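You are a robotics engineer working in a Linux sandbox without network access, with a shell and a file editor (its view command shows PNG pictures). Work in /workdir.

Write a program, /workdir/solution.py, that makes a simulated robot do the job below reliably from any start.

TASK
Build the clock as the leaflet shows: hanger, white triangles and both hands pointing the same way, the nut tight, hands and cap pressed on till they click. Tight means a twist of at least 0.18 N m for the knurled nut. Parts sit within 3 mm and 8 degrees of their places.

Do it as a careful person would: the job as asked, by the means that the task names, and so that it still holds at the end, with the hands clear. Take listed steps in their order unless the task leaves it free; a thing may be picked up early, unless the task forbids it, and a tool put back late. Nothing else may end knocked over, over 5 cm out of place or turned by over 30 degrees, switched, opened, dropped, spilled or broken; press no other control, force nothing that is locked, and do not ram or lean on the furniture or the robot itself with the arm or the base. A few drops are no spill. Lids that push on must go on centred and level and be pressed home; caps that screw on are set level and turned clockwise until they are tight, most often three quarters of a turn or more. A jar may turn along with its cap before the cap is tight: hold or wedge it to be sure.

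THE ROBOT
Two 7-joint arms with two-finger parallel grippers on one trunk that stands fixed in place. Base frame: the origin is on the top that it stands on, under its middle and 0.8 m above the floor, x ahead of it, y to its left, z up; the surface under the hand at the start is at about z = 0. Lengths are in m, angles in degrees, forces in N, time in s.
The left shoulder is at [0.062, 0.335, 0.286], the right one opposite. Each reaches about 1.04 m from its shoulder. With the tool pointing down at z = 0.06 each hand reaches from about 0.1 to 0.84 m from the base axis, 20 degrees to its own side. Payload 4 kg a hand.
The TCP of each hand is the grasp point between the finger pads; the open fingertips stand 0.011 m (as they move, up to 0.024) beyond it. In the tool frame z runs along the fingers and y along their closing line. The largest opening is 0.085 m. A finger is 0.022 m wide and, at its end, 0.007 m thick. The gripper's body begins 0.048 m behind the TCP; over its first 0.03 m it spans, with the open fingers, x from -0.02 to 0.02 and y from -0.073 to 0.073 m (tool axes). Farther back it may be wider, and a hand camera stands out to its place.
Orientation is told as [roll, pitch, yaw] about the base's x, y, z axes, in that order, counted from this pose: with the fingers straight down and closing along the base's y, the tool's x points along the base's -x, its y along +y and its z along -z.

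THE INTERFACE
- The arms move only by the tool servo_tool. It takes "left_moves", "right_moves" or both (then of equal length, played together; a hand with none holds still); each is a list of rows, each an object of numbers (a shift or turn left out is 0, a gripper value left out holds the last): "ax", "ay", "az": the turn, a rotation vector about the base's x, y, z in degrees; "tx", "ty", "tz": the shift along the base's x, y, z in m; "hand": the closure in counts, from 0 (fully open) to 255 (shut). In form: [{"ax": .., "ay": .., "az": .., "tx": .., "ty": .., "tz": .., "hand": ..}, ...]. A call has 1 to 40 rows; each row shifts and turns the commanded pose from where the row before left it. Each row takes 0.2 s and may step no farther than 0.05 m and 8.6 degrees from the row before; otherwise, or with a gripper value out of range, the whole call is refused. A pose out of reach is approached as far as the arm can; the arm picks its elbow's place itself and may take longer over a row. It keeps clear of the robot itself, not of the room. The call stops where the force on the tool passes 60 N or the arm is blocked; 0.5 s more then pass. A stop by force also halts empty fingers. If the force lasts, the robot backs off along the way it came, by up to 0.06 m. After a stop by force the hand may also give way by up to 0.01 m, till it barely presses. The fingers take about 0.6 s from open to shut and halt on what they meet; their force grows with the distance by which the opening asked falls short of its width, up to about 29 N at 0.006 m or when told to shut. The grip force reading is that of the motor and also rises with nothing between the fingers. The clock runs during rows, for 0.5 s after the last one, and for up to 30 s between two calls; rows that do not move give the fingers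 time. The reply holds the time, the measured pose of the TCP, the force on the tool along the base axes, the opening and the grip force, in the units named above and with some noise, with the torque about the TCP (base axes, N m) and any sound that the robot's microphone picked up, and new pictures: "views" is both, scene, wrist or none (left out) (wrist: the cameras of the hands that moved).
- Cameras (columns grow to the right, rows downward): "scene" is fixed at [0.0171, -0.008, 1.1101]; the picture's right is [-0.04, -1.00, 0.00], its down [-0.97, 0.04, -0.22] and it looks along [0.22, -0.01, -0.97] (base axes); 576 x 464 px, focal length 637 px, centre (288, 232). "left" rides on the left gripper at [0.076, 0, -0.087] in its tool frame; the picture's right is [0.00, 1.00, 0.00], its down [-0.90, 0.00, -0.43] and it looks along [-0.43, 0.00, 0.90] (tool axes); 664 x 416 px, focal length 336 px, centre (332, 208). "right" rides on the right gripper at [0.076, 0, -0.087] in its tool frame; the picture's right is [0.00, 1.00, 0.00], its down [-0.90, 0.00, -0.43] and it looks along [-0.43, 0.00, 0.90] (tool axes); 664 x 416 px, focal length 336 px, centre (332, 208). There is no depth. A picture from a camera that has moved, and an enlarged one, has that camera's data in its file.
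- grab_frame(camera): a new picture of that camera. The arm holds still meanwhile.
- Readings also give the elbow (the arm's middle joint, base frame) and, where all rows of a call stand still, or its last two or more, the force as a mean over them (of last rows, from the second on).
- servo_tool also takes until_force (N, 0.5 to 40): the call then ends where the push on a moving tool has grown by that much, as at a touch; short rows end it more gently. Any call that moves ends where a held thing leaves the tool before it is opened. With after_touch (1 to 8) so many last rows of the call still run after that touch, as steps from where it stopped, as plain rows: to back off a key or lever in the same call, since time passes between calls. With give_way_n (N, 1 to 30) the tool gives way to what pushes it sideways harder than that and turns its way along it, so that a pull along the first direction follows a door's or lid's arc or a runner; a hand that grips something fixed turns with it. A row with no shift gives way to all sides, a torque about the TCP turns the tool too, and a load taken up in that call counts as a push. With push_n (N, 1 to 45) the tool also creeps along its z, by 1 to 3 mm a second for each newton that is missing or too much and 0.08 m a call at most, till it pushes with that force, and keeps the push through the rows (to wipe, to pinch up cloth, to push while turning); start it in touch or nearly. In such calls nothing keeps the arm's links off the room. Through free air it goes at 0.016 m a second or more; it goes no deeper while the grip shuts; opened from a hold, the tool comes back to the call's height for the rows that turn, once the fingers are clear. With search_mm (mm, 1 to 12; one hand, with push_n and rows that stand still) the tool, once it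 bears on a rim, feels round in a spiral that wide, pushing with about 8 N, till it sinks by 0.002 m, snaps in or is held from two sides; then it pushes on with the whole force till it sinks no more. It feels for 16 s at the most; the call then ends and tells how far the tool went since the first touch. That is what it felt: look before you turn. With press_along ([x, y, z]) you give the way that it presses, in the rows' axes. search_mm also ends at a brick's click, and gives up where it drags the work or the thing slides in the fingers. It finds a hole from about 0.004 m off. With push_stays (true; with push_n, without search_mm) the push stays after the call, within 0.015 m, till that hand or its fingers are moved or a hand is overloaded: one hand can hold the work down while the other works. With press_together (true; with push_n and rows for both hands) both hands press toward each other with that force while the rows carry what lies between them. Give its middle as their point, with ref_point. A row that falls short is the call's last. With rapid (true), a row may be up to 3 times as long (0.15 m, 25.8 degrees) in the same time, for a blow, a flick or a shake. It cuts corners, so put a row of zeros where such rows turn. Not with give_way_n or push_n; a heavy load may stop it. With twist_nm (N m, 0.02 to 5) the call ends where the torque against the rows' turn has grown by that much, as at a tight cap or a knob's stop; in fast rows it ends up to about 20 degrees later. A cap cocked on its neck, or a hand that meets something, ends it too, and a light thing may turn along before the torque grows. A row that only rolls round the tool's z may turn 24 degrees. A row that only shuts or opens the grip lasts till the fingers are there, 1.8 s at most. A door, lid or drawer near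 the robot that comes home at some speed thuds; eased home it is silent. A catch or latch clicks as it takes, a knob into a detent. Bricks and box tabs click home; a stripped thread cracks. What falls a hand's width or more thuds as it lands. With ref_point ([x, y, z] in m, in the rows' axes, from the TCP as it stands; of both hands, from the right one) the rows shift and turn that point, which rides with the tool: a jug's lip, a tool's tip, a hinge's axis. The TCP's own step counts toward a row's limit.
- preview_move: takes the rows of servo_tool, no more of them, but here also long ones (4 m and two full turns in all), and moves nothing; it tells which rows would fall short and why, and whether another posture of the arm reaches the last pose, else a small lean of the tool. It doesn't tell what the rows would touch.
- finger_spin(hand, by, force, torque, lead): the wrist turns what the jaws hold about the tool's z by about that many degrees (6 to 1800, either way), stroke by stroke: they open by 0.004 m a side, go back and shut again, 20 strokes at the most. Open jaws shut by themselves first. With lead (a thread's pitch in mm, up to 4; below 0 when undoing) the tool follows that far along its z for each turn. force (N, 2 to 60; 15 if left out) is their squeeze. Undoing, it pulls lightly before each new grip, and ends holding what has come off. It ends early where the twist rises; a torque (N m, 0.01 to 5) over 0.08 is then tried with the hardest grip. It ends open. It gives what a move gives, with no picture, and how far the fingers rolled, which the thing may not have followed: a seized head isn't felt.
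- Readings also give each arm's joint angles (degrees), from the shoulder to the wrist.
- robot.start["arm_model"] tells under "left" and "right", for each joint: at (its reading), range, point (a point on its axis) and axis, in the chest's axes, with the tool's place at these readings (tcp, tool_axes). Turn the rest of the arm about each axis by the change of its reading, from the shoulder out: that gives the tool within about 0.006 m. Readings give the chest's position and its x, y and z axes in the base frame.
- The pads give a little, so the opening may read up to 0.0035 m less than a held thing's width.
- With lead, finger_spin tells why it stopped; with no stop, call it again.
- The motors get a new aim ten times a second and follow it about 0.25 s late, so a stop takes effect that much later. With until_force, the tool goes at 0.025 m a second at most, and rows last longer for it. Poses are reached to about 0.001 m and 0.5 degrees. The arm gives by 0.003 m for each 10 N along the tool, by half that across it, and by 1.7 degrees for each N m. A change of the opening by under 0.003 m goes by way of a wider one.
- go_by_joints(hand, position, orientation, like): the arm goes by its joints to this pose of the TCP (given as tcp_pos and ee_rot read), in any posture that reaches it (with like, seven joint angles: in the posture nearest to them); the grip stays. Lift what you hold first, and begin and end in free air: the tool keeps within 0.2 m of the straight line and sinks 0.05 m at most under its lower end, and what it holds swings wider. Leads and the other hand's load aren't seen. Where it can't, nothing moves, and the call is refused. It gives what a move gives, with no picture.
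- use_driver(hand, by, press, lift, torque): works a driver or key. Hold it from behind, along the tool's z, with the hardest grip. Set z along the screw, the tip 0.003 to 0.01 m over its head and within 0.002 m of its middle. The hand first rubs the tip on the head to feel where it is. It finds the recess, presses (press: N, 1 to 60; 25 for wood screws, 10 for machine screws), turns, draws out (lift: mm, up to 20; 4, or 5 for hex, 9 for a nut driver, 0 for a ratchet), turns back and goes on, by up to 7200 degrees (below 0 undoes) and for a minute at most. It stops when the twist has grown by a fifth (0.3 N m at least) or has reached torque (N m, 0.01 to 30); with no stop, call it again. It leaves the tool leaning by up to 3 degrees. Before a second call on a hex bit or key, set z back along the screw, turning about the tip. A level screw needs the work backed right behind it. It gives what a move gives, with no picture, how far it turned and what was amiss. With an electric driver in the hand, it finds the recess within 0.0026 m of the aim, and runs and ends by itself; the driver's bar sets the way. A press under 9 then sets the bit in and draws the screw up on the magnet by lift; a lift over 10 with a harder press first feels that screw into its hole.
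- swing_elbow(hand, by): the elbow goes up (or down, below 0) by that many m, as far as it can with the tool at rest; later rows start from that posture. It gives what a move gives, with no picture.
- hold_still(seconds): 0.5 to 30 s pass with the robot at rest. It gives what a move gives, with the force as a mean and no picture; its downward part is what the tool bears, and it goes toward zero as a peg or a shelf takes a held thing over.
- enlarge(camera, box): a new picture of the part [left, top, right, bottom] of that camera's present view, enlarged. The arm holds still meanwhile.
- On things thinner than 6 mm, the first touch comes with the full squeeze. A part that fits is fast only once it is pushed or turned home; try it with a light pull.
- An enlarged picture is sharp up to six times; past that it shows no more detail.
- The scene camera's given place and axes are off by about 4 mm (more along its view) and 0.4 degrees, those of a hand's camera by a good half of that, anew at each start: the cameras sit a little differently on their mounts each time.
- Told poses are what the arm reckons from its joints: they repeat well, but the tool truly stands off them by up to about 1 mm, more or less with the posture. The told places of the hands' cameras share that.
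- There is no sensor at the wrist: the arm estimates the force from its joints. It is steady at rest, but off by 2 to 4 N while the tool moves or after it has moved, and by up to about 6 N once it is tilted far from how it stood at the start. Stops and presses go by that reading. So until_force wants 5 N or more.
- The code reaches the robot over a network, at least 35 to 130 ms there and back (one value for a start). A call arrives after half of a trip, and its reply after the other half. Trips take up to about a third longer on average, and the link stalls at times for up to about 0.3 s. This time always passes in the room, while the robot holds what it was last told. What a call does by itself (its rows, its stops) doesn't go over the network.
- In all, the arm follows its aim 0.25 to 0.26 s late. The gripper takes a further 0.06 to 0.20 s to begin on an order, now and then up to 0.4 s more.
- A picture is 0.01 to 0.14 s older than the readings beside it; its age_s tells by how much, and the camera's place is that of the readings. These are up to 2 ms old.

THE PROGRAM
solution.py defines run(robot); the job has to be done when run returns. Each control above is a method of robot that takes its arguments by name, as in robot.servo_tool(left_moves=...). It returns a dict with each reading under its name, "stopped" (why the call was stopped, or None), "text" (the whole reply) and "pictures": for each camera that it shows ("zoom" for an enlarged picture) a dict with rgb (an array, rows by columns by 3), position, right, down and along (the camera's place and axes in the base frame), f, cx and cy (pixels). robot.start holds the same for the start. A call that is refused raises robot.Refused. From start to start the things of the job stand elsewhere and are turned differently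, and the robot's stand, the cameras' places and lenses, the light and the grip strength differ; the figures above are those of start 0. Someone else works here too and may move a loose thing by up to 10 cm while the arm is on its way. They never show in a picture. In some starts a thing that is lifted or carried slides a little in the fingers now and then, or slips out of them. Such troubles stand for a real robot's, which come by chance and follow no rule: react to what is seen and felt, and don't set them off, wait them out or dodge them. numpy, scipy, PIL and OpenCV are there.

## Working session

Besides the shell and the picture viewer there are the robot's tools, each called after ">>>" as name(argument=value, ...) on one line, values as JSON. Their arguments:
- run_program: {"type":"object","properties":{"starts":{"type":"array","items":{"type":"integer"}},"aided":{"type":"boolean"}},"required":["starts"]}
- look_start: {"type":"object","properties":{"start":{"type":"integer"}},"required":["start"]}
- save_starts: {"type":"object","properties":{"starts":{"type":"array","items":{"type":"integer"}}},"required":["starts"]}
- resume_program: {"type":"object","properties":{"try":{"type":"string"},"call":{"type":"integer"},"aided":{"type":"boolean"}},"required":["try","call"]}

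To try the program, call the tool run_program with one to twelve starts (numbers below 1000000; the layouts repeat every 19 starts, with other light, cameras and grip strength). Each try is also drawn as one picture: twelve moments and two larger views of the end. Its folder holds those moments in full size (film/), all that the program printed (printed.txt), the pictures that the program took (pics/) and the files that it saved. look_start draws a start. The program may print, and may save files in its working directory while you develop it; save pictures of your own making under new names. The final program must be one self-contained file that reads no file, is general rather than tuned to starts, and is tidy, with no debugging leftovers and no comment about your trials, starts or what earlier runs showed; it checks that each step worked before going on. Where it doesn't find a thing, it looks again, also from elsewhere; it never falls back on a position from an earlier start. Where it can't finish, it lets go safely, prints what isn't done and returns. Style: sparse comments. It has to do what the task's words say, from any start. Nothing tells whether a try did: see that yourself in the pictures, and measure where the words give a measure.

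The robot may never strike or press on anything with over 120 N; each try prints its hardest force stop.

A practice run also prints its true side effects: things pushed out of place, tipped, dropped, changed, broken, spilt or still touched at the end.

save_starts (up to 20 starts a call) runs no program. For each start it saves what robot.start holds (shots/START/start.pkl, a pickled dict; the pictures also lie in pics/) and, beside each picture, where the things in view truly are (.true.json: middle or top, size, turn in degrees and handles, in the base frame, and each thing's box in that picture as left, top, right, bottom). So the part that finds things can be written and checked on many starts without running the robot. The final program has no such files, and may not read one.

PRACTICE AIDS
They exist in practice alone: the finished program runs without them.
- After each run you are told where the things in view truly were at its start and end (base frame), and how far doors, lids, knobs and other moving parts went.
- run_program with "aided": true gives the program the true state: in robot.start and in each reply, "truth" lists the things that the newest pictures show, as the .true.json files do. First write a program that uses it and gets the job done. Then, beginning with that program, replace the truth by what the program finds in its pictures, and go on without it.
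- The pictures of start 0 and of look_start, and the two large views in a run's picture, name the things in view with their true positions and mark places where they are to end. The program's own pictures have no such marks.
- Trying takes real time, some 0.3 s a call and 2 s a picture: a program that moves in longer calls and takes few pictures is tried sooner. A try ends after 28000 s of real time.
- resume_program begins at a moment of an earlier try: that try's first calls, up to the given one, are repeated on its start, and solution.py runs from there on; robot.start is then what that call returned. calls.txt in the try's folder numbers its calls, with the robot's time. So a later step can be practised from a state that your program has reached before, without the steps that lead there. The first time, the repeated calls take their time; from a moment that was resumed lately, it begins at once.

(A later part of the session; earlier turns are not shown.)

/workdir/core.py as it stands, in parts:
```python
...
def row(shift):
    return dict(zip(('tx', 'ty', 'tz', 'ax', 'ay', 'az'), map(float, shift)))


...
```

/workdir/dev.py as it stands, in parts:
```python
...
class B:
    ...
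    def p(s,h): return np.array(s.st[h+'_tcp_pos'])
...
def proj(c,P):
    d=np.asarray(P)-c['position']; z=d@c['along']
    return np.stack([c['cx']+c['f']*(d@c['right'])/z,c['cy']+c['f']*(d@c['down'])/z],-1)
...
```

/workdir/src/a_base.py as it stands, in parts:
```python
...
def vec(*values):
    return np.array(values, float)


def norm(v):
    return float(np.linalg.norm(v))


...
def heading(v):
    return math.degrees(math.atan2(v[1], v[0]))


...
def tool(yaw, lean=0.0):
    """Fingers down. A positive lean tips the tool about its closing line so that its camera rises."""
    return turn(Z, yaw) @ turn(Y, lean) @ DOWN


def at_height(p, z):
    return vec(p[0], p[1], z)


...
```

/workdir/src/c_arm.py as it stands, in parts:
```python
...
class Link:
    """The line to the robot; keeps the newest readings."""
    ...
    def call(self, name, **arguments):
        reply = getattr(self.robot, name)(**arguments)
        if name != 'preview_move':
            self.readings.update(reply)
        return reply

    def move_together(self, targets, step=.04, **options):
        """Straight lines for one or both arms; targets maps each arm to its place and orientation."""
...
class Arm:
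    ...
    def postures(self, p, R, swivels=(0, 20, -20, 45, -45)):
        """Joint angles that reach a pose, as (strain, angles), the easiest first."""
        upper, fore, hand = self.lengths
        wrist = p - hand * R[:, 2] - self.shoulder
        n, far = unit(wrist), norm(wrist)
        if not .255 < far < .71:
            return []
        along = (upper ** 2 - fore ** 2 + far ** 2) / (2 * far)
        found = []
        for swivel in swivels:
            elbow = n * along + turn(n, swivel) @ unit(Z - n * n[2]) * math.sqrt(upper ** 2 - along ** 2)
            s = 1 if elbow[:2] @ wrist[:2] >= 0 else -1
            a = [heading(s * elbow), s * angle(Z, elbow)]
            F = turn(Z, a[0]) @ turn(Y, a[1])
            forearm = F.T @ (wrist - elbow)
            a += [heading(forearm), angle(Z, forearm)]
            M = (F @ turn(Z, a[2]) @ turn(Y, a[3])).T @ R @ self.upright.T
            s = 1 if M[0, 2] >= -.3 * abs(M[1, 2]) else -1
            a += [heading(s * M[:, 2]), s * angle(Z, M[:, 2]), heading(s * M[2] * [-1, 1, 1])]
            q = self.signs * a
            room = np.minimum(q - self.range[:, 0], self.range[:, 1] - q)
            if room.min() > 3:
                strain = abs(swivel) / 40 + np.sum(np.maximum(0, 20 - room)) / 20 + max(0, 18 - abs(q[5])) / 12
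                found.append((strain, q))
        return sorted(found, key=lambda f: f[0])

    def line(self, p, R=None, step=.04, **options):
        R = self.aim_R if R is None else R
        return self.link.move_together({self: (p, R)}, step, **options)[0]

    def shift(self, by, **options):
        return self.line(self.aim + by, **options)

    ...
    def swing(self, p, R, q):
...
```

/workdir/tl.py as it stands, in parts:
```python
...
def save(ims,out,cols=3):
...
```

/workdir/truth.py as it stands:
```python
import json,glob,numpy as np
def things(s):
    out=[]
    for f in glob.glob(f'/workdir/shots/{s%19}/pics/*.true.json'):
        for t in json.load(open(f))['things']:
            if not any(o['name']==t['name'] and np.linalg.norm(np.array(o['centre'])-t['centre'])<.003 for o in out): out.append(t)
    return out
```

```bash
cd /workdir; sed -i 's/if not .255 < far < .71:/if not .2 < far < .71:/' src/c_arm.py; cat src/a_base.py src/c_arm.py > core.py
cat > solution.py <<'EOF'
import sys,os,time,pickle
sys.path.insert(0,'/workdir')
from core import *
from dev import proj
np.set_printoptions(precision=3,suppress=True,linewidth=200)
def run(robot):
    t0=time.time(); print('wall',time.strftime('%H:%M:%S'))
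    L=Link(robot); arms=[Arm(L,h) for h in('left','right')]; log=[]; T={}
    def note(r):
        for t in r.get('truth') or []:
            if not any(o['name']==t['name'] and norm(np.array(o['centre'])-t['centre'])<.004 for o in T.values()): T[len(T)]=t
    note(robot.start)
    def travel(a,p,R):
        c=L.readings['clock']
        for s,q in a.postures(p,R):
            if a.swing(p,R,q): print('travel',a.name,p,q.round(),(a.q-q).round(),(a.p-p)*1000,round(L.readings['clock']-c,1)); return True
        print('NO travel',a.name,p); return False
    def park(a): return travel(a,vec(.19,.55*a.side,.34),tool(60*a.side-150*a.side*0+ (90 if a.side>0 else -90)*1))
    def pic(a,tag,P=None,z=1):
        if P is None: r=L.call('grab_frame',camera=a.name); c=r['pictures'][a.name]
        else:
            R=a.R; al=np.array([-.4305,0,.9026])
            u=proj(dict(position=a.p+R@[.076,0,-.087],right=R@[0,1,0],down=R@[-al[2],0,al[0]],along=R@al,f=335.7,cx=332,cy=208),P)
            if not(5<u[0]<659 and 5<u[1]<411): return
            w,h=332/z,208/z; u=np.clip(u,[w,h],[664-w,416-h])
            r=L.call('enlarge',camera=a.name,box=[float(v) for v in(u[0]-w,u[1]-h,u[0]+w,u[1]+h)]); c=r['pictures']['zoom']
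        note(r); c=dict(c); c['rgb']=cv2.imencode('.png',c['rgb'])[1]
        log.append(dict(tag=tag,arm=a.name,pic=c,p=a.p,R=a.R,P=P,truth=r.get('truth')))
    L.move_together({a:(at_height(a.p,max(a.p[2],.36)),a.R) for a in arms})
    for a in arms: park(a)
    names=('hour stud','knurled nut','hour hand','minute hand','centre cap')
    for a in arms:
        for tag,p,yaw in(('A',vec(.2,.18*a.side,.335),0),('B',vec(.39,.18*a.side,.335),180)):
            if not travel(a,p,tool(yaw)): continue
            pic(a,'survey'+tag)
            M=at_height([t for t in T.values() if t['name']=='clock movement'][0]['centre'],.053)
            pic(a,'cal'+tag,M+[.016,0,0],6)
            for t in list(T.values()):
                if t['name'] in names and t['centre'][1]*a.side>-.02: pic(a,'far'+tag+' '+t['name'],np.array(t['centre']),6)
        for tag,d,yaw in(('C',0,180),('D',-.07,180),('E',0,0)):
            if tag=='D': a.shift(vec(d,0,0))
            else: travel(a,M+[d,0,.105],tool(yaw))
            pic(a,'cal'+tag,M+[.016,0,0],4)
        for t in list(T.values()):
            c=np.array(t['centre'])
            if t['name'] in names and (c[1]>-.02)==(a.side>0):
                yaw=0 if c[0]>.3 else 180; lean=0
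                if t['name'].endswith('hand'): yaw=t['yaw']+90
                for yaw,lean in((yaw,0),(yaw+180,0),(heading(c-at_height(a.shoulder,0))+180,30)):
                    R=tool(yaw,lean)
                    if not a.postures(c-R[:,2]*.09,R): continue
                    if travel(a,c-R[:,2]*.17,R):
                        pic(a,'hover '+t['name'],c,3)
                        if a.line(c-R[:,2]*.09): pic(a,'near '+t['name'],c,5)
                        a.line(c-R[:,2]*.17); break
        park(a)
    pickle.dump(dict(log=log,truth=list(T.values())),open('data.pkl','wb'))
    print('wall',time.strftime('%H:%M:%S'),time.time()-t0,len(log),L.readings['clock'])
EOF
```

```text
(no output)
```

>>> run_program(starts=[0,4], aided=true)

```text
start 0: the program crashed; ended at 23 s after 5 calls; force stops 0; side effects: none; picture: runs/017_start0/film.png
truly, at the start (base frame, m): clock hanger middle [0.453, -0.145, 0.018], turned 0.0 degrees; rubber washer middle [0.217, -0.03, 0.019], turned -90.0 degrees; poured clock face middle [0.4, 0.09, 0.062], turned -90.0 degrees; steel washer middle [0.217, -0.095, 0.018], turned -90.0 degrees; hour stud middle [0.306, -0.312, 0.017], turned -80.0 degrees; hour stud middle [0.145, -0.177, 0.008], turned -132.0 degrees; hour stud middle [0.258, -0.191, 0.017], turned -126.0 degrees; hour stud middle [0.184, -0.3, 0.017], turned -132.0 degrees; knurled nut middle [0.309, 0.148, 0.014], turned 6.0 degrees; hour hand middle [0.09, 0.015, 0.005], turned -121.0 degrees; minute hand middle [0.234, 0.272, 0.005], turned 96.0 degrees; centre cap middle [0.114, -0.266, 0.006], turned 102.0 degrees; clock leaflet middle [0.595, -0.05, 0.133], turned -90.0 degrees; jar lid middle [0.736, 0.295, 0.092], turned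 -74.0 degrees; jar of magenta paint middle [0.76, 0.212, 0.048], turned -101.0 degrees; blower switch middle [0.49, 0.296, 0.043], slid to 0.0 (shut 0.0, open 0.009)
truly, at the end (base frame, m): clock hanger middle [0.453, -0.145, 0.018], turned 0.0 degrees; rubber washer middle [0.217, -0.03, 0.019], turned -90.0 degrees; poured clock face middle [0.4, 0.09, 0.062], turned -90.0 degrees; steel washer middle [0.217, -0.095, 0.018], turned -90.0 degrees; hour stud middle [0.306, -0.312, 0.017], turned -80.0 degrees; hour stud middle [0.145, -0.177, 0.008], turned -132.0 degrees; hour stud middle [0.258, -0.191, 0.017], turned -126.0 degrees; hour stud middle [0.184, -0.3, 0.017], turned -132.0 degrees; knurled nut middle [0.309, 0.148, 0.014], turned 6.0 degrees; hour hand middle [0.09, 0.015, 0.005], turned -121.0 degrees; minute hand middle [0.234, 0.272, 0.005], turned 96.0 degrees; centre cap middle [0.114, -0.266, 0.006], turned 102.0 degrees; cup of black paint middle [0.235, -0.495, 0.043], turned -90.0 degrees; cup of purple paint middle [0.345, -0.48, 0.024], turned -159.0 degrees; spare paint cup middle [0.257, -0.389, 0.024], turned -90.0 degrees; kitchen scale middle [0.29, -0.67, 0.009], turned -90.0 degrees
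truly, parts that move: blower switch slides from 0 (shut) to 9 (open) mm: 0 at the start, 0 to 0 on the way, 0 at the end
wall 18:20:32
travel left [0.19 0.55 0.34] [-59.  -7.  -0. 107.  -0.  80.  89.] [ 4. -0.  4.  0.  0.  0.  0.] [-0.4  0.  -0.1] 4.2
travel right [ 0.19 -0.55  0.34] [-59.  -7.   0. 107.   0.  80.  89.] [ 5. -0.  4.  0.  0. -0. -1.] [-0.2  0.2 -0.2] 12.6
travel left [0.2   0.18  0.335] [ 47. -14.  -0. 113.  -0.  81. 133.] [-1. -0. -0. -0. -0.  0.  0.] [-0.6  0.1  0.5] 5.4
Traceback (most recent call last):
  File "solution.py", line 36, in run
    M=at_height([t for t in T.values() if t['name']=='clock movement'][0]['centre'],.053)
                ~~~~~~~~~~~~~~~~~~~~~~~~~~~~~~~~~~~~~~~~~~~~~~~~~~~~~~^^^
IndexError: list index out of range

start 4: the program ran to its end; ended at 130 s after 68 calls; force stops 0; side effects: none; picture: runs/017_start4/film.png
truly, at the start (base frame, m): clock hanger middle [0.403, -0.045, 0.018], turned 0.0 degrees; rubber washer middle [0.167, 0.07, 0.019], turned -90.0 degrees; poured clock face middle [0.35, 0.19, 0.062], turned -90.0 degrees; steel washer middle [0.167, 0.005, 0.018], turned -90.0 degrees; hour stud middle [0.293, 0.091, 0.017], turned 54.0 degrees; hour stud middle [0.346, -0.12, 0.017], turned 125.0 degrees; hour stud middle [0.074, -0.057, 0.006], turned 173.0 degrees; hour stud middle [0.252, -0.135, 0.017], turned -53.0 degrees; knurled nut middle [0.068, -0.113, 0.005], turned 61.0 degrees; hour hand middle [0.143, 0.35, 0.005], turned 1.0 degrees; minute hand middle [0.154, 0.227, 0.014], turned -134.0 degrees; centre cap middle [0.163, -0.051, 0.015], turned -146.0 degrees; blower switch middle [0.44, 0.395, 0.043], slid to 0.0 (shut 0.0, open 0.009); jar lid middle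 [0.686, 0.395, 0.092], turned -74.0 degrees; jar lid middle [0.71, 0.312, 0.092], turned -101.0 degrees; clock leaflet middle [0.545, 0.05, 0.133], turned -90.0 degrees
truly, at the end (base frame, m): clock hanger middle [0.403, -0.045, 0.018], turned 0.0 degrees; rubber washer middle [0.167, 0.07, 0.019], turned -90.0 degrees; poured clock face middle [0.35, 0.19, 0.062], turned -90.0 degrees; steel washer middle [0.167, 0.005, 0.018], turned -90.0 degrees; hour stud middle [0.293, 0.091, 0.017], turned 54.0 degrees; hour stud middle [0.346, -0.12, 0.017], turned 125.0 degrees; hour stud middle [0.074, -0.057, 0.006], turned 173.0 degrees; hour stud middle [0.252, -0.135, 0.017], turned -53.0 degrees; knurled nut middle [0.068, -0.113, 0.005], turned 61.0 degrees; hour hand middle [0.143, 0.35, 0.005], turned 1.0 degrees; minute hand middle [0.154, 0.227, 0.014], turned -134.0 degrees; centre cap middle [0.163, -0.051, 0.015], turned -146.0 degrees; wet coaster middle [0.245, 0.505, 0.063], turned 110.0 degrees; wet coaster middle [0.235, 0.635, 0.063], turned 70.0 degrees; yoghurt pot middle [0.245, 0.505, 0.03], turned 30.0 degrees; yoghurt pot middle [0.235, 0.635, 0.03], turned 30.0 degrees
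truly, parts that move: blower switch slides from 0 (shut) to 9 (open) mm: 0 at the start, 0 to 0 on the way, 0 at the end
wall 18:20:31
travel left [0.19 0.55 0.34] [-59.  -7.  -0. 107.   0.  80.  89.] [ 2.  0.  2. -0.  0.  0. -0.] [0.2 0.3 0. ] 4.4
travel right [ 0.19 -0.55  0.34] [-59.  -7.   0. 107.  -0.  80.  89.] [ 5. -0.  5.  0.  1.  0. -1.] [-0.4 -0.2  0.2] 4.3
travel left [0.2   0.18  0.335] [ 47. -15.   0. 113.   0.  81. 133.] [-1. -0. -1. -0. -0. -0.  0.] [0.1 0.2 0.3] 5.4
travel left [0.39  0.18  0.335] [ 24.   7.   0.  93.  -0.  79. -24.] [ 3.  0.  4. -0. -0.  0.  1.] [ 0.4  0.  -0.3] 9.5
travel left [ 0.285 -0.01   0.158] [ 57.  24.   0. 107.  -0.  50. -57.] [-1.  0. -2. -0.  1.  0. -0.] [ 0.1  0.1 -0.2] 3.2
travel left [ 0.285 -0.01   0.158] [ 57.  24.   0. 107.   0.  50. 123.] [-1.  0. -1.  0.  0. -0. -0.] [ 0.  -0.4  0.2] 10.5
travel left [0.293 0.091 0.187] [ 46.  13.   0. 117.  -0.  50. -46.] [ 0. -0.  1.  0. -0. -0.  0.] [-0.1 -0.3  0. ] 9.4
travel left [0.19 0.55 0.34] [-59.  -7.  -0. 107.   0.  80.  89.] [ 3.  0.  3. -0.  0.  0. -0.] [0.1 0.4 0.6] 7.6
travel right [ 0.2   -0.18   0.335] [ 47. -14.   0. 113.  -0.  81. 133.] [-2.  0. -2. -0. -0.  0.  0.] [-0.2  0.4  0.3] 5.4
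travel right [ 0.39  -0.18   0.335] [ 24.   7.   0.  93.   0.  79. -24.] [ 2. -0.  3. -0. -1.  0.  1.] [ 0.  -0.6  0. ] 9.5
travel right [ 0.285 -0.01   0.158] [ 55.  22.   0. 110.   0.  48. -55.] [-2.  0. -2. -0.  1.  0. -1.] [ 0.  -0.1 -0.1] 3.4
travel right [ 0.285 -0.01   0.158] [ 55.  22.   0. 110.  -0.  48. 125.] [-3.  0. -3.  0.  1. -0. -1.] [-0.3  0.1 -0.1] 10.5
travel right [ 0.346 -0.12   0.187] [ 36.  15.   0. 114.  -0.  51. 144.] [-0. -0.  0.  0. -0. -0.  1.] [ 0.4 -0.6 -0.1] 2.2
travel right [ 0.074 -0.057  0.176] [ 87.   6.   0. 128.   0.  46. -87.] [ 0.  0.  0. -0.  0.  0.  0.] [-0.3  0.4 -0.1] 12.3
travel right [ 0.252 -0.135  0.187] [ 45.   5.  -0. 126.   0.  48. -45.] [ 0. -0.  1.  0. -0. -0.  1.] [ 0.  -0.2 -0.1] 2.9
travel right [ 0.163 -0.051  0.185] [ 70.   8.  -0. 123.   0.  49. -70.] [-2.  0. -3. -0.  0.  0. -0.] [-0.4  0.5  0.1] 2.1
travel right [ 0.19 -0.55  0.34] [-59.  -7.   0. 107.  -0.  80.  89.] [ 3. -0.  2. -0.  0.  0. -0.] [ 0.1 -0.5  0.1] 8.8
wall 18:23:46 195.15568685531616 38 129.8
```

```bash
cd /workdir; for r in runs/017* runs/018*; do cat $r/printed.txt | cut -c1-250; done
```

```text
wall 18:20:32
travel left [0.19 0.55 0.34] [-59.  -7.  -0. 107.  -0.  80.  89.] [ 4. -0.  4.  0.  0.  0.  0.] [-0.4  0.  -0.1] 4.2
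travel right [ 0.19 -0.55  0.34] [-59.  -7.   0. 107.   0.  80.  89.] [ 5. -0.  4.  0.  0. -0. -1.] [-0.2  0.2 -0.2] 12.6
travel left [0.2   0.18  0.335] [ 47. -14.  -0. 113.  -0.  81. 133.] [-1. -0. -0. -0. -0.  0.  0.] [-0.6  0.1  0.5] 5.4
Traceback (most recent call last):
  File "solution.py", line 36, in run
    M=at_height([t for t in T.values() if t['name']=='clock movement'][0]['centre'],.053)
                ~~~~~~~~~~~~~~~~~~~~~~~~~~~~~~~~~~~~~~~~~~~~~~~~~~~~~~^^^
IndexError: list index out of range
wall 18:20:31
travel left [0.19 0.55 0.34] [-59.  -7.  -0. 107.   0.  80.  89.] [ 2.  0.  2. -0.  0.  0. -0.] [0.2 0.3 0. ] 4.4
travel right [ 0.19 -0.55  0.34] [-59.  -7.   0. 107.  -0.  80.  89.] [ 5. -0.  5.  0.  1.  0. -1.] [-0.4 -0.2  0.2] 4.3
travel left [0.2   0.18  0.335] [ 47. -15.   0. 113.   0.  81. 133.] [-1. -0. -1. -0. -0. -0.  0.] [0.1 0.2 0.3] 5.4
travel left [0.39  0.18  0.335] [ 24.   7.   0.  93.  -0.  79. -24.] [ 3.  0.  4. -0. -0.  0.  1.] [ 0.4  0.  -0.3] 9.5
travel left [ 0.285 -0.01   0.158] [ 57.  24.   0. 107.  -0.  50. -57.] [-1.  0. -2. -0.  1.  0. -0.] [ 0.1  0.1 -0.2] 3.2
travel left [ 0.285 -0.01   0.158] [ 57.  24.   0. 107.   0.  50. 123.] [-1.  0. -1.  0.  0. -0. -0.] [ 0.  -0.4  0.2] 10.5
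travel left [0.293 0.091 0.187] [ 46.  13.   0. 117.  -0.  50. -46.] [ 0. -0.  1.  0. -0. -0.  0.] [-0.1 -0.3  0. ] 9.4
travel left [0.19 0.55 0.34] [-59.  -7.  -0. 107.   0.  80.  89.] [ 3.  0.  3. -0.  0.  0. -0.] [0.1 0.4 0.6] 7.6
travel right [ 0.2   -0.18   0.335] [ 47. -14.   0. 113.  -0.  81. 133.] [-2.  0. -2. -0. -0.  0.  0.] [-0.2  0.4  0.3] 5.4
travel right [ 0.39  -0.18   0.335] [ 24.   7.   0.  93.   0.  79. -24.] [ 2. -0.  3. -0. -1.  0.  1.] [ 0.  -0.6  0. ] 9.5
travel right [ 0.285 -0.01   0.158] [ 55.  22.   0. 110.   0.  48. -55.] [-2.  0. -2. -0.  1.  0. -1.] [ 0.  -0.1 -0.1] 3.4
travel right [ 0.285 -0.01   0.158] [ 55.  22.   0. 110.  -0.  48. 125.] [-3.  0. -3.  0.  1. -0. -1.] [-0.3  0.1 -0.1] 10.5
travel right [ 0.346 -0.12   0.187] [ 36.  15.   0. 114.  -0.  51. 144.] [-0. -0.  0.  0. -0. -0.  1.] [ 0.4 -0.6 -0.1] 2.2
travel right [ 0.074 -0.057  0.176] [ 87.   6.   0. 128.   0.  46. -87.] [ 0.  0.  0. -0.  0.  0.  0.] [-0.3  0.4 -0.1] 12.3
travel right [ 0.252 -0.135  0.187] [ 45.   5.  -0. 126.   0.  48. -45.] [ 0. -0.  1.  0. -0. -0.  1.] [ 0.  -0.2 -0.1] 2.9
travel right [ 0.163 -0.051  0.185] [ 70.   8.  -0. 123.   0.  49. -70.] [-2.  0. -3. -0.  0.  0. -0.] [-0.4  0.5  0.1] 2.1
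travel right [ 0.19 -0.55  0.34] [-59.  -7.   0. 107.  -0.  80.  89.] [ 3. -0.  2. -0.  0.  0. -0.] [ 0.1 -0.5  0.1] 8.8
wall 18:23:46 195.15568685531616 38 129.8cat: 'runs/018*/printed.txt': No such file or directory
```

```bash
cd /workdir; cat > dat.py <<'EOF'
import pickle,cv2,numpy as np,glob
from tl import save
np.set_printoptions(precision=4,suppress=True,linewidth=170)
def load(path):
    d=pickle.load(open(path+'/data.pkl','rb'))
    for e in d['log']:
        c=e['pic']; c['rgb']=cv2.imdecode(c['rgb'],1)
    return d
def lab(im,t):
    im=im.copy(); cv2.putText(im,t,(3,14),0,.5,(0,255,255),1); return im
EOF
python - <<'EOF'
from dat import *
d=load('runs/017_start4')
print([e['tag'] for e in d['log']]); print({k:type(v) for k,v in d['log'][1]['pic'].items()}); print({k:v for k,v in d['log'][1]['pic'].items() if k!='rgb'})
save([lab(e['pic']['rgb'],e['arm']+e['tag']) for e in d['log'] if e['tag'].startswith('survey')],'v/a.png',2)
save([lab(cv2.resize(e['pic']['rgb'],(400,250),interpolation=cv2.INTER_AREA),e['arm']+e['tag']) for e in d['log'] if not e['tag'].startswith('survey')],'v/b.png',5)
EOF
```

```text
['surveyA', 'calA', 'farA hour stud', 'farA hour hand', 'farA minute hand', 'surveyB', 'calB', 'farB hour stud', 'farB hour hand', 'farB minute hand', 'calC', 'calD', 'calE', 'hover hour stud', 'near hour stud', 'surveyA', 'calA', 'farA hour stud', 'farA hour stud', 'farA centre cap', 'surveyB', 'calB', 'farB hour stud', 'farB hour stud', 'farB hour stud', 'farB knurled nut', 'farB centre cap', 'calC', 'calD', 'calE', 'hover hour stud', 'near hour stud', 'hover hour stud', 'near hour stud', 'hover hour stud', 'near hour stud', 'hover centre cap', 'near centre cap']
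{'position': <class 'numpy.ndarray'>, 'right': <class 'numpy.ndarray'>, 'down': <class 'numpy.ndarray'>, 'along': <class 'numpy.ndarray'>, 'f': <class 'float'>, 'cx': <class 'float'>, 'cy': <class 'float'>, 'age_s': <class 'float'>, 'rgb': <class 'numpy.ndarray'>}
{'position': array([0.1242, 0.1804, 0.4216]), 'right': array([-0.0041,  1.    , -0.0017]), 'down': array([0.9009, 0.0044, 0.434 ]), 'along': array([ 0.434 ,  0.0002, -0.9009]), 'f': 2013.5, 'cx': 1269.8, 'cy': 212.5, 'age_s': 0.044}
```

View /workdir/v/a.png

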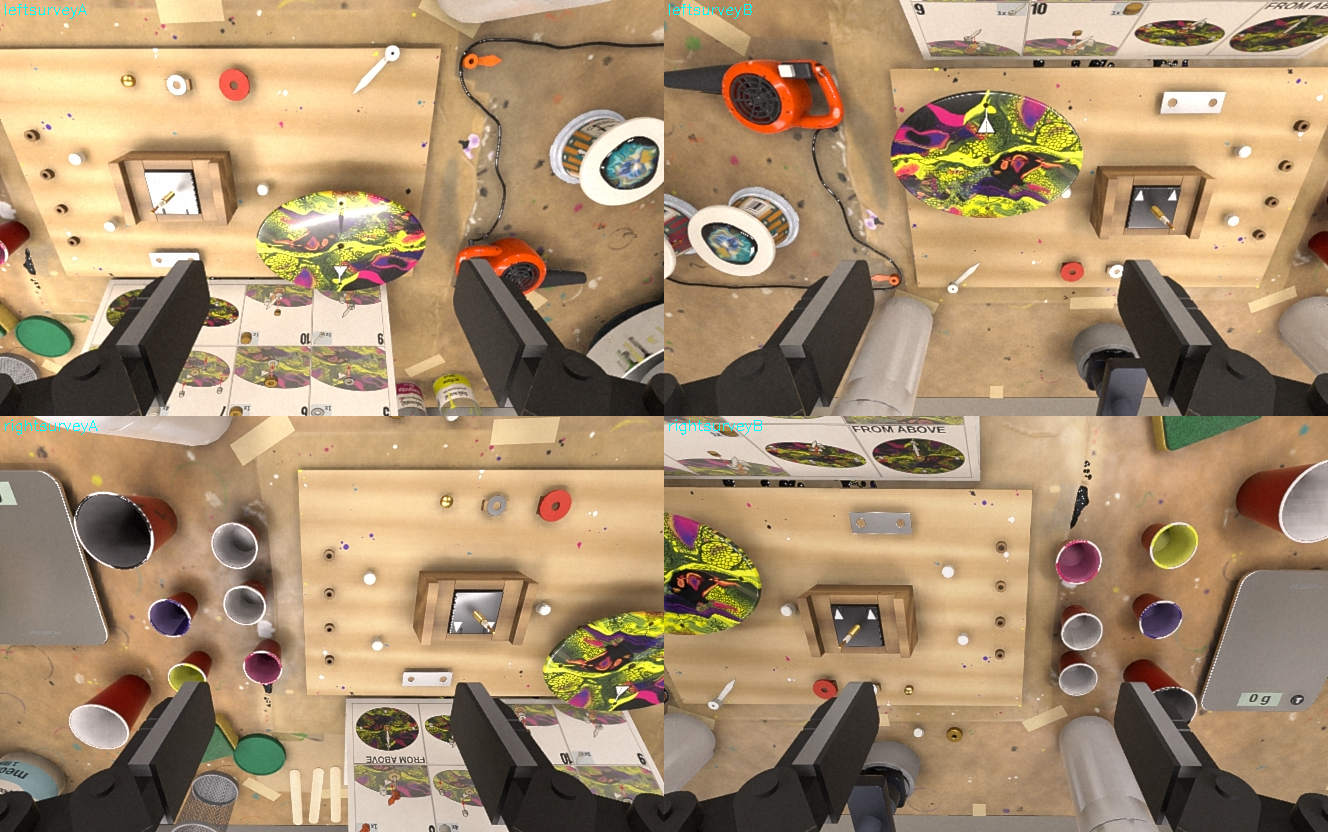

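View /workdir/v/b.png

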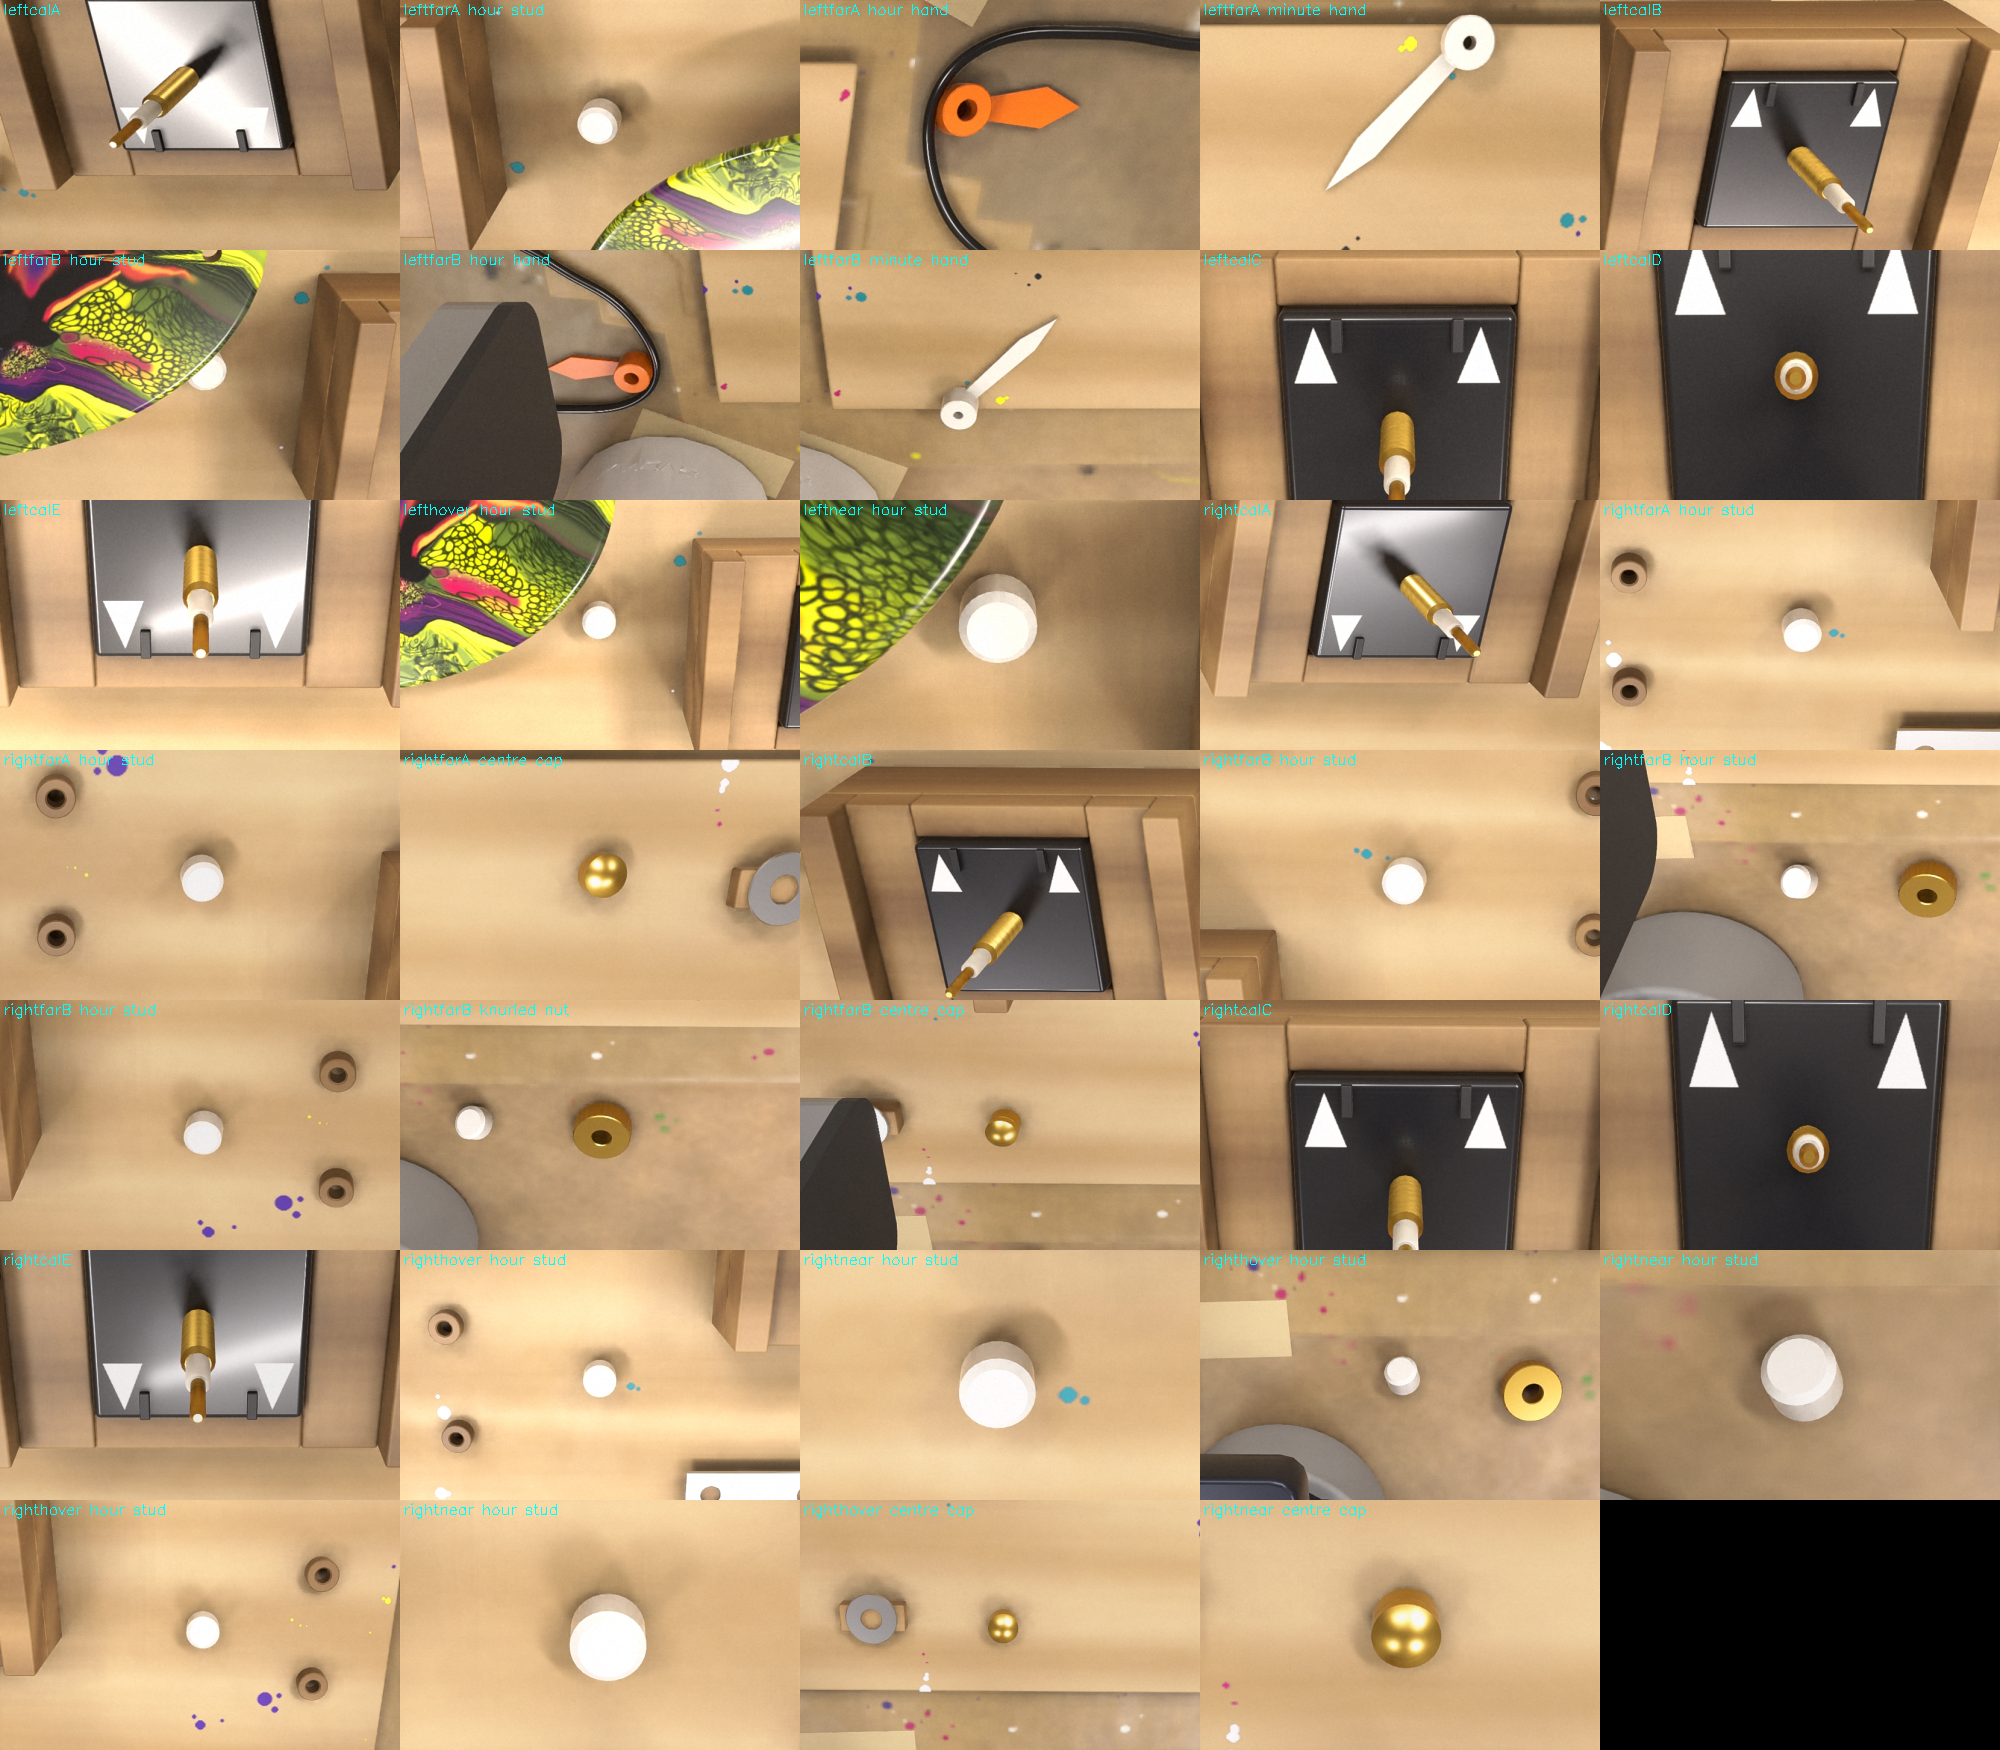

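```bash
cd /workdir
python - <<'EOF'
import pickle
from truth import things
out=[]
for s in range(19):
    d=pickle.load(open(f'shots/{s}/start.pkl','rb')); out.append((d['left_tcp_pos']+d['right_tcp_pos'],things(s)))
pickle.dump(out,open('known.pkl','wb'))
EOF
cat > solution.py <<'EOF'
import sys,os,time,pickle
sys.path.insert(0,'/workdir')
from core import *
from dev import proj
np.set_printoptions(precision=3,suppress=True,linewidth=200)
def run(robot):
    t0=time.time(); print('wall',time.strftime('%H:%M:%S'))
    L=Link(robot); arms=[Arm(L,h) for h in('left','right')]; log=[]; T={}
    K=pickle.load(open('/workdir/known.pkl','rb')); s=int(os.getcwd().split('start')[-1])%19 if 'start' in os.getcwd() else min(range(19),key=lambda i:norm(np.array(K[i][0])-np.r_[arms[0].p,arms[1].p]))
    def note(r):
        for t in r.get('truth') or []:
            if not any(o['name']==t['name'] and norm(np.array(o['centre'])-t['centre'])<.004 for o in T.values()): T[len(T)]=t
    note(dict(truth=K[s][1]))
    off={'clock kit board':(0,0),'clock movement':(0,-.05),'poured clock face':(.065,.15),'clock hanger':(.118,-.085)}
    B=[np.array(t['centre'][:2])-off[t['name']] for t in T.values() if t['name'] in off][0]; M=vec(B[0],B[1]-.05,.053)
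    def travel(a,p,R):
        for s,q in a.postures(p,R)[:2]:
            if a.swing(p,R,q): return True
        print('NO travel',a.name,p); return False
    def park(a): return travel(a,vec(.19,.55*a.side,.34),tool(a.side*150))
    def pic(a,tag,P=None,z=1):
        if P is None: r=L.call('grab_frame',camera=a.name); c=r['pictures'][a.name]
        else:
            R=a.R; al=np.array([-.4305,0,.9026])
            u=proj(dict(position=a.p+R@[.076,0,-.087],right=R@[0,1,0],down=R@[-al[2],0,al[0]],along=R@al,f=335.7,cx=332,cy=208),P)
            if not(5<u[0]<659 and 5<u[1]<411): return
            w,h=332/z,208/z; u=np.clip(u,[w,h],[664-w,416-h])
            r=L.call('enlarge',camera=a.name,box=[float(v) for v in(u[0]-w,u[1]-h,u[0]+w,u[1]+h)]); c=r['pictures']['zoom']
        note(r); c=dict(c); c['rgb']=cv2.imencode('.png',c['rgb'])[1]
        log.append(dict(tag=tag,arm=a.name,pic=c,p=a.p,R=a.R,P=P,truth=r.get('truth')))
    L.move_together({a:(at_height(a.p,max(a.p[2],.36)),a.R) for a in arms})
    names=('hour stud','knurled nut','hour hand','minute hand','centre cap')
    def survey(a,tag,p,R):
        if not travel(a,p,R): return
        pic(a,'survey'+tag); pic(a,'cal'+tag,M+[0,0,.015],6)
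        for t in list(T.values()):
            if t['name'] in names and t['centre'][1]*a.side>-.02: pic(a,'far'+tag+' '+t['name'],np.array(t['centre']),6)
    park(arms[1])
    for a in arms:
        survey(a,'A',vec(.18,.19*a.side,.335),tool(0,7))
        for tag,d,yaw in(('E',0,0),('C',0,180),('D',-.07,180)):
            if tag=='D': a.shift(vec(d,0,0))
            else: travel(a,M+[d,0,.105],tool(yaw))
            pic(a,'cal'+tag,M+[.008,0,.012*(tag!='D')],3)
        survey(a,'B',vec(.39,.19*a.side,.335),tool(180))
        F=vec(B[0]+.065,B[1]+.15,.065)
        if a.side>0: pic(a,'face',F,2.5)
        for t in list(T.values()):
            c=np.array(t['centre'])
            if t['name'] in names+('clock hanger','rubber washer','steel washer') and (c[1]>-.02)==(a.side>0):
                yaw=180 if c[0]<.4 else 100*a.side
                if t['name'].endswith('hand'): yaw=t['yaw']+90
                out=heading(c-at_height(a.shoulder,0))
                for yaw,lean in((yaw,0),(yaw+180,0),(out+180,-30),(out+150,-38)):
                    R=tool(yaw,lean)
                    if not a.postures(c-R[:,2]*.09,R): continue
                    if travel(a,c-R[:,2]*(.17+abs(lean)*.0008),R):
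                        h=a.aim; pic(a,'hover '+t['name'],c,3)
                        r=L.call('preview_move',**{a.name+'_moves':[row(c-R[:,2]*.02-a.aim)]})
                        if 'fall short' in r['text']: print(t['name'],c,yaw,lean,r['text'][:400])
                        if a.line(c-R[:,2]*.09): pic(a,'near '+t['name'],c,5)
                        a.line(h); break
        if a.side>0: park(a)
    pickle.dump(dict(log=log,truth=list(T.values()),M=M,layout=s),open('data.pkl','wb'))
    print('wall',time.strftime('%H:%M:%S'),time.time()-t0,len(log),L.readings['clock'])
EOF
```

```text
(no output)
```

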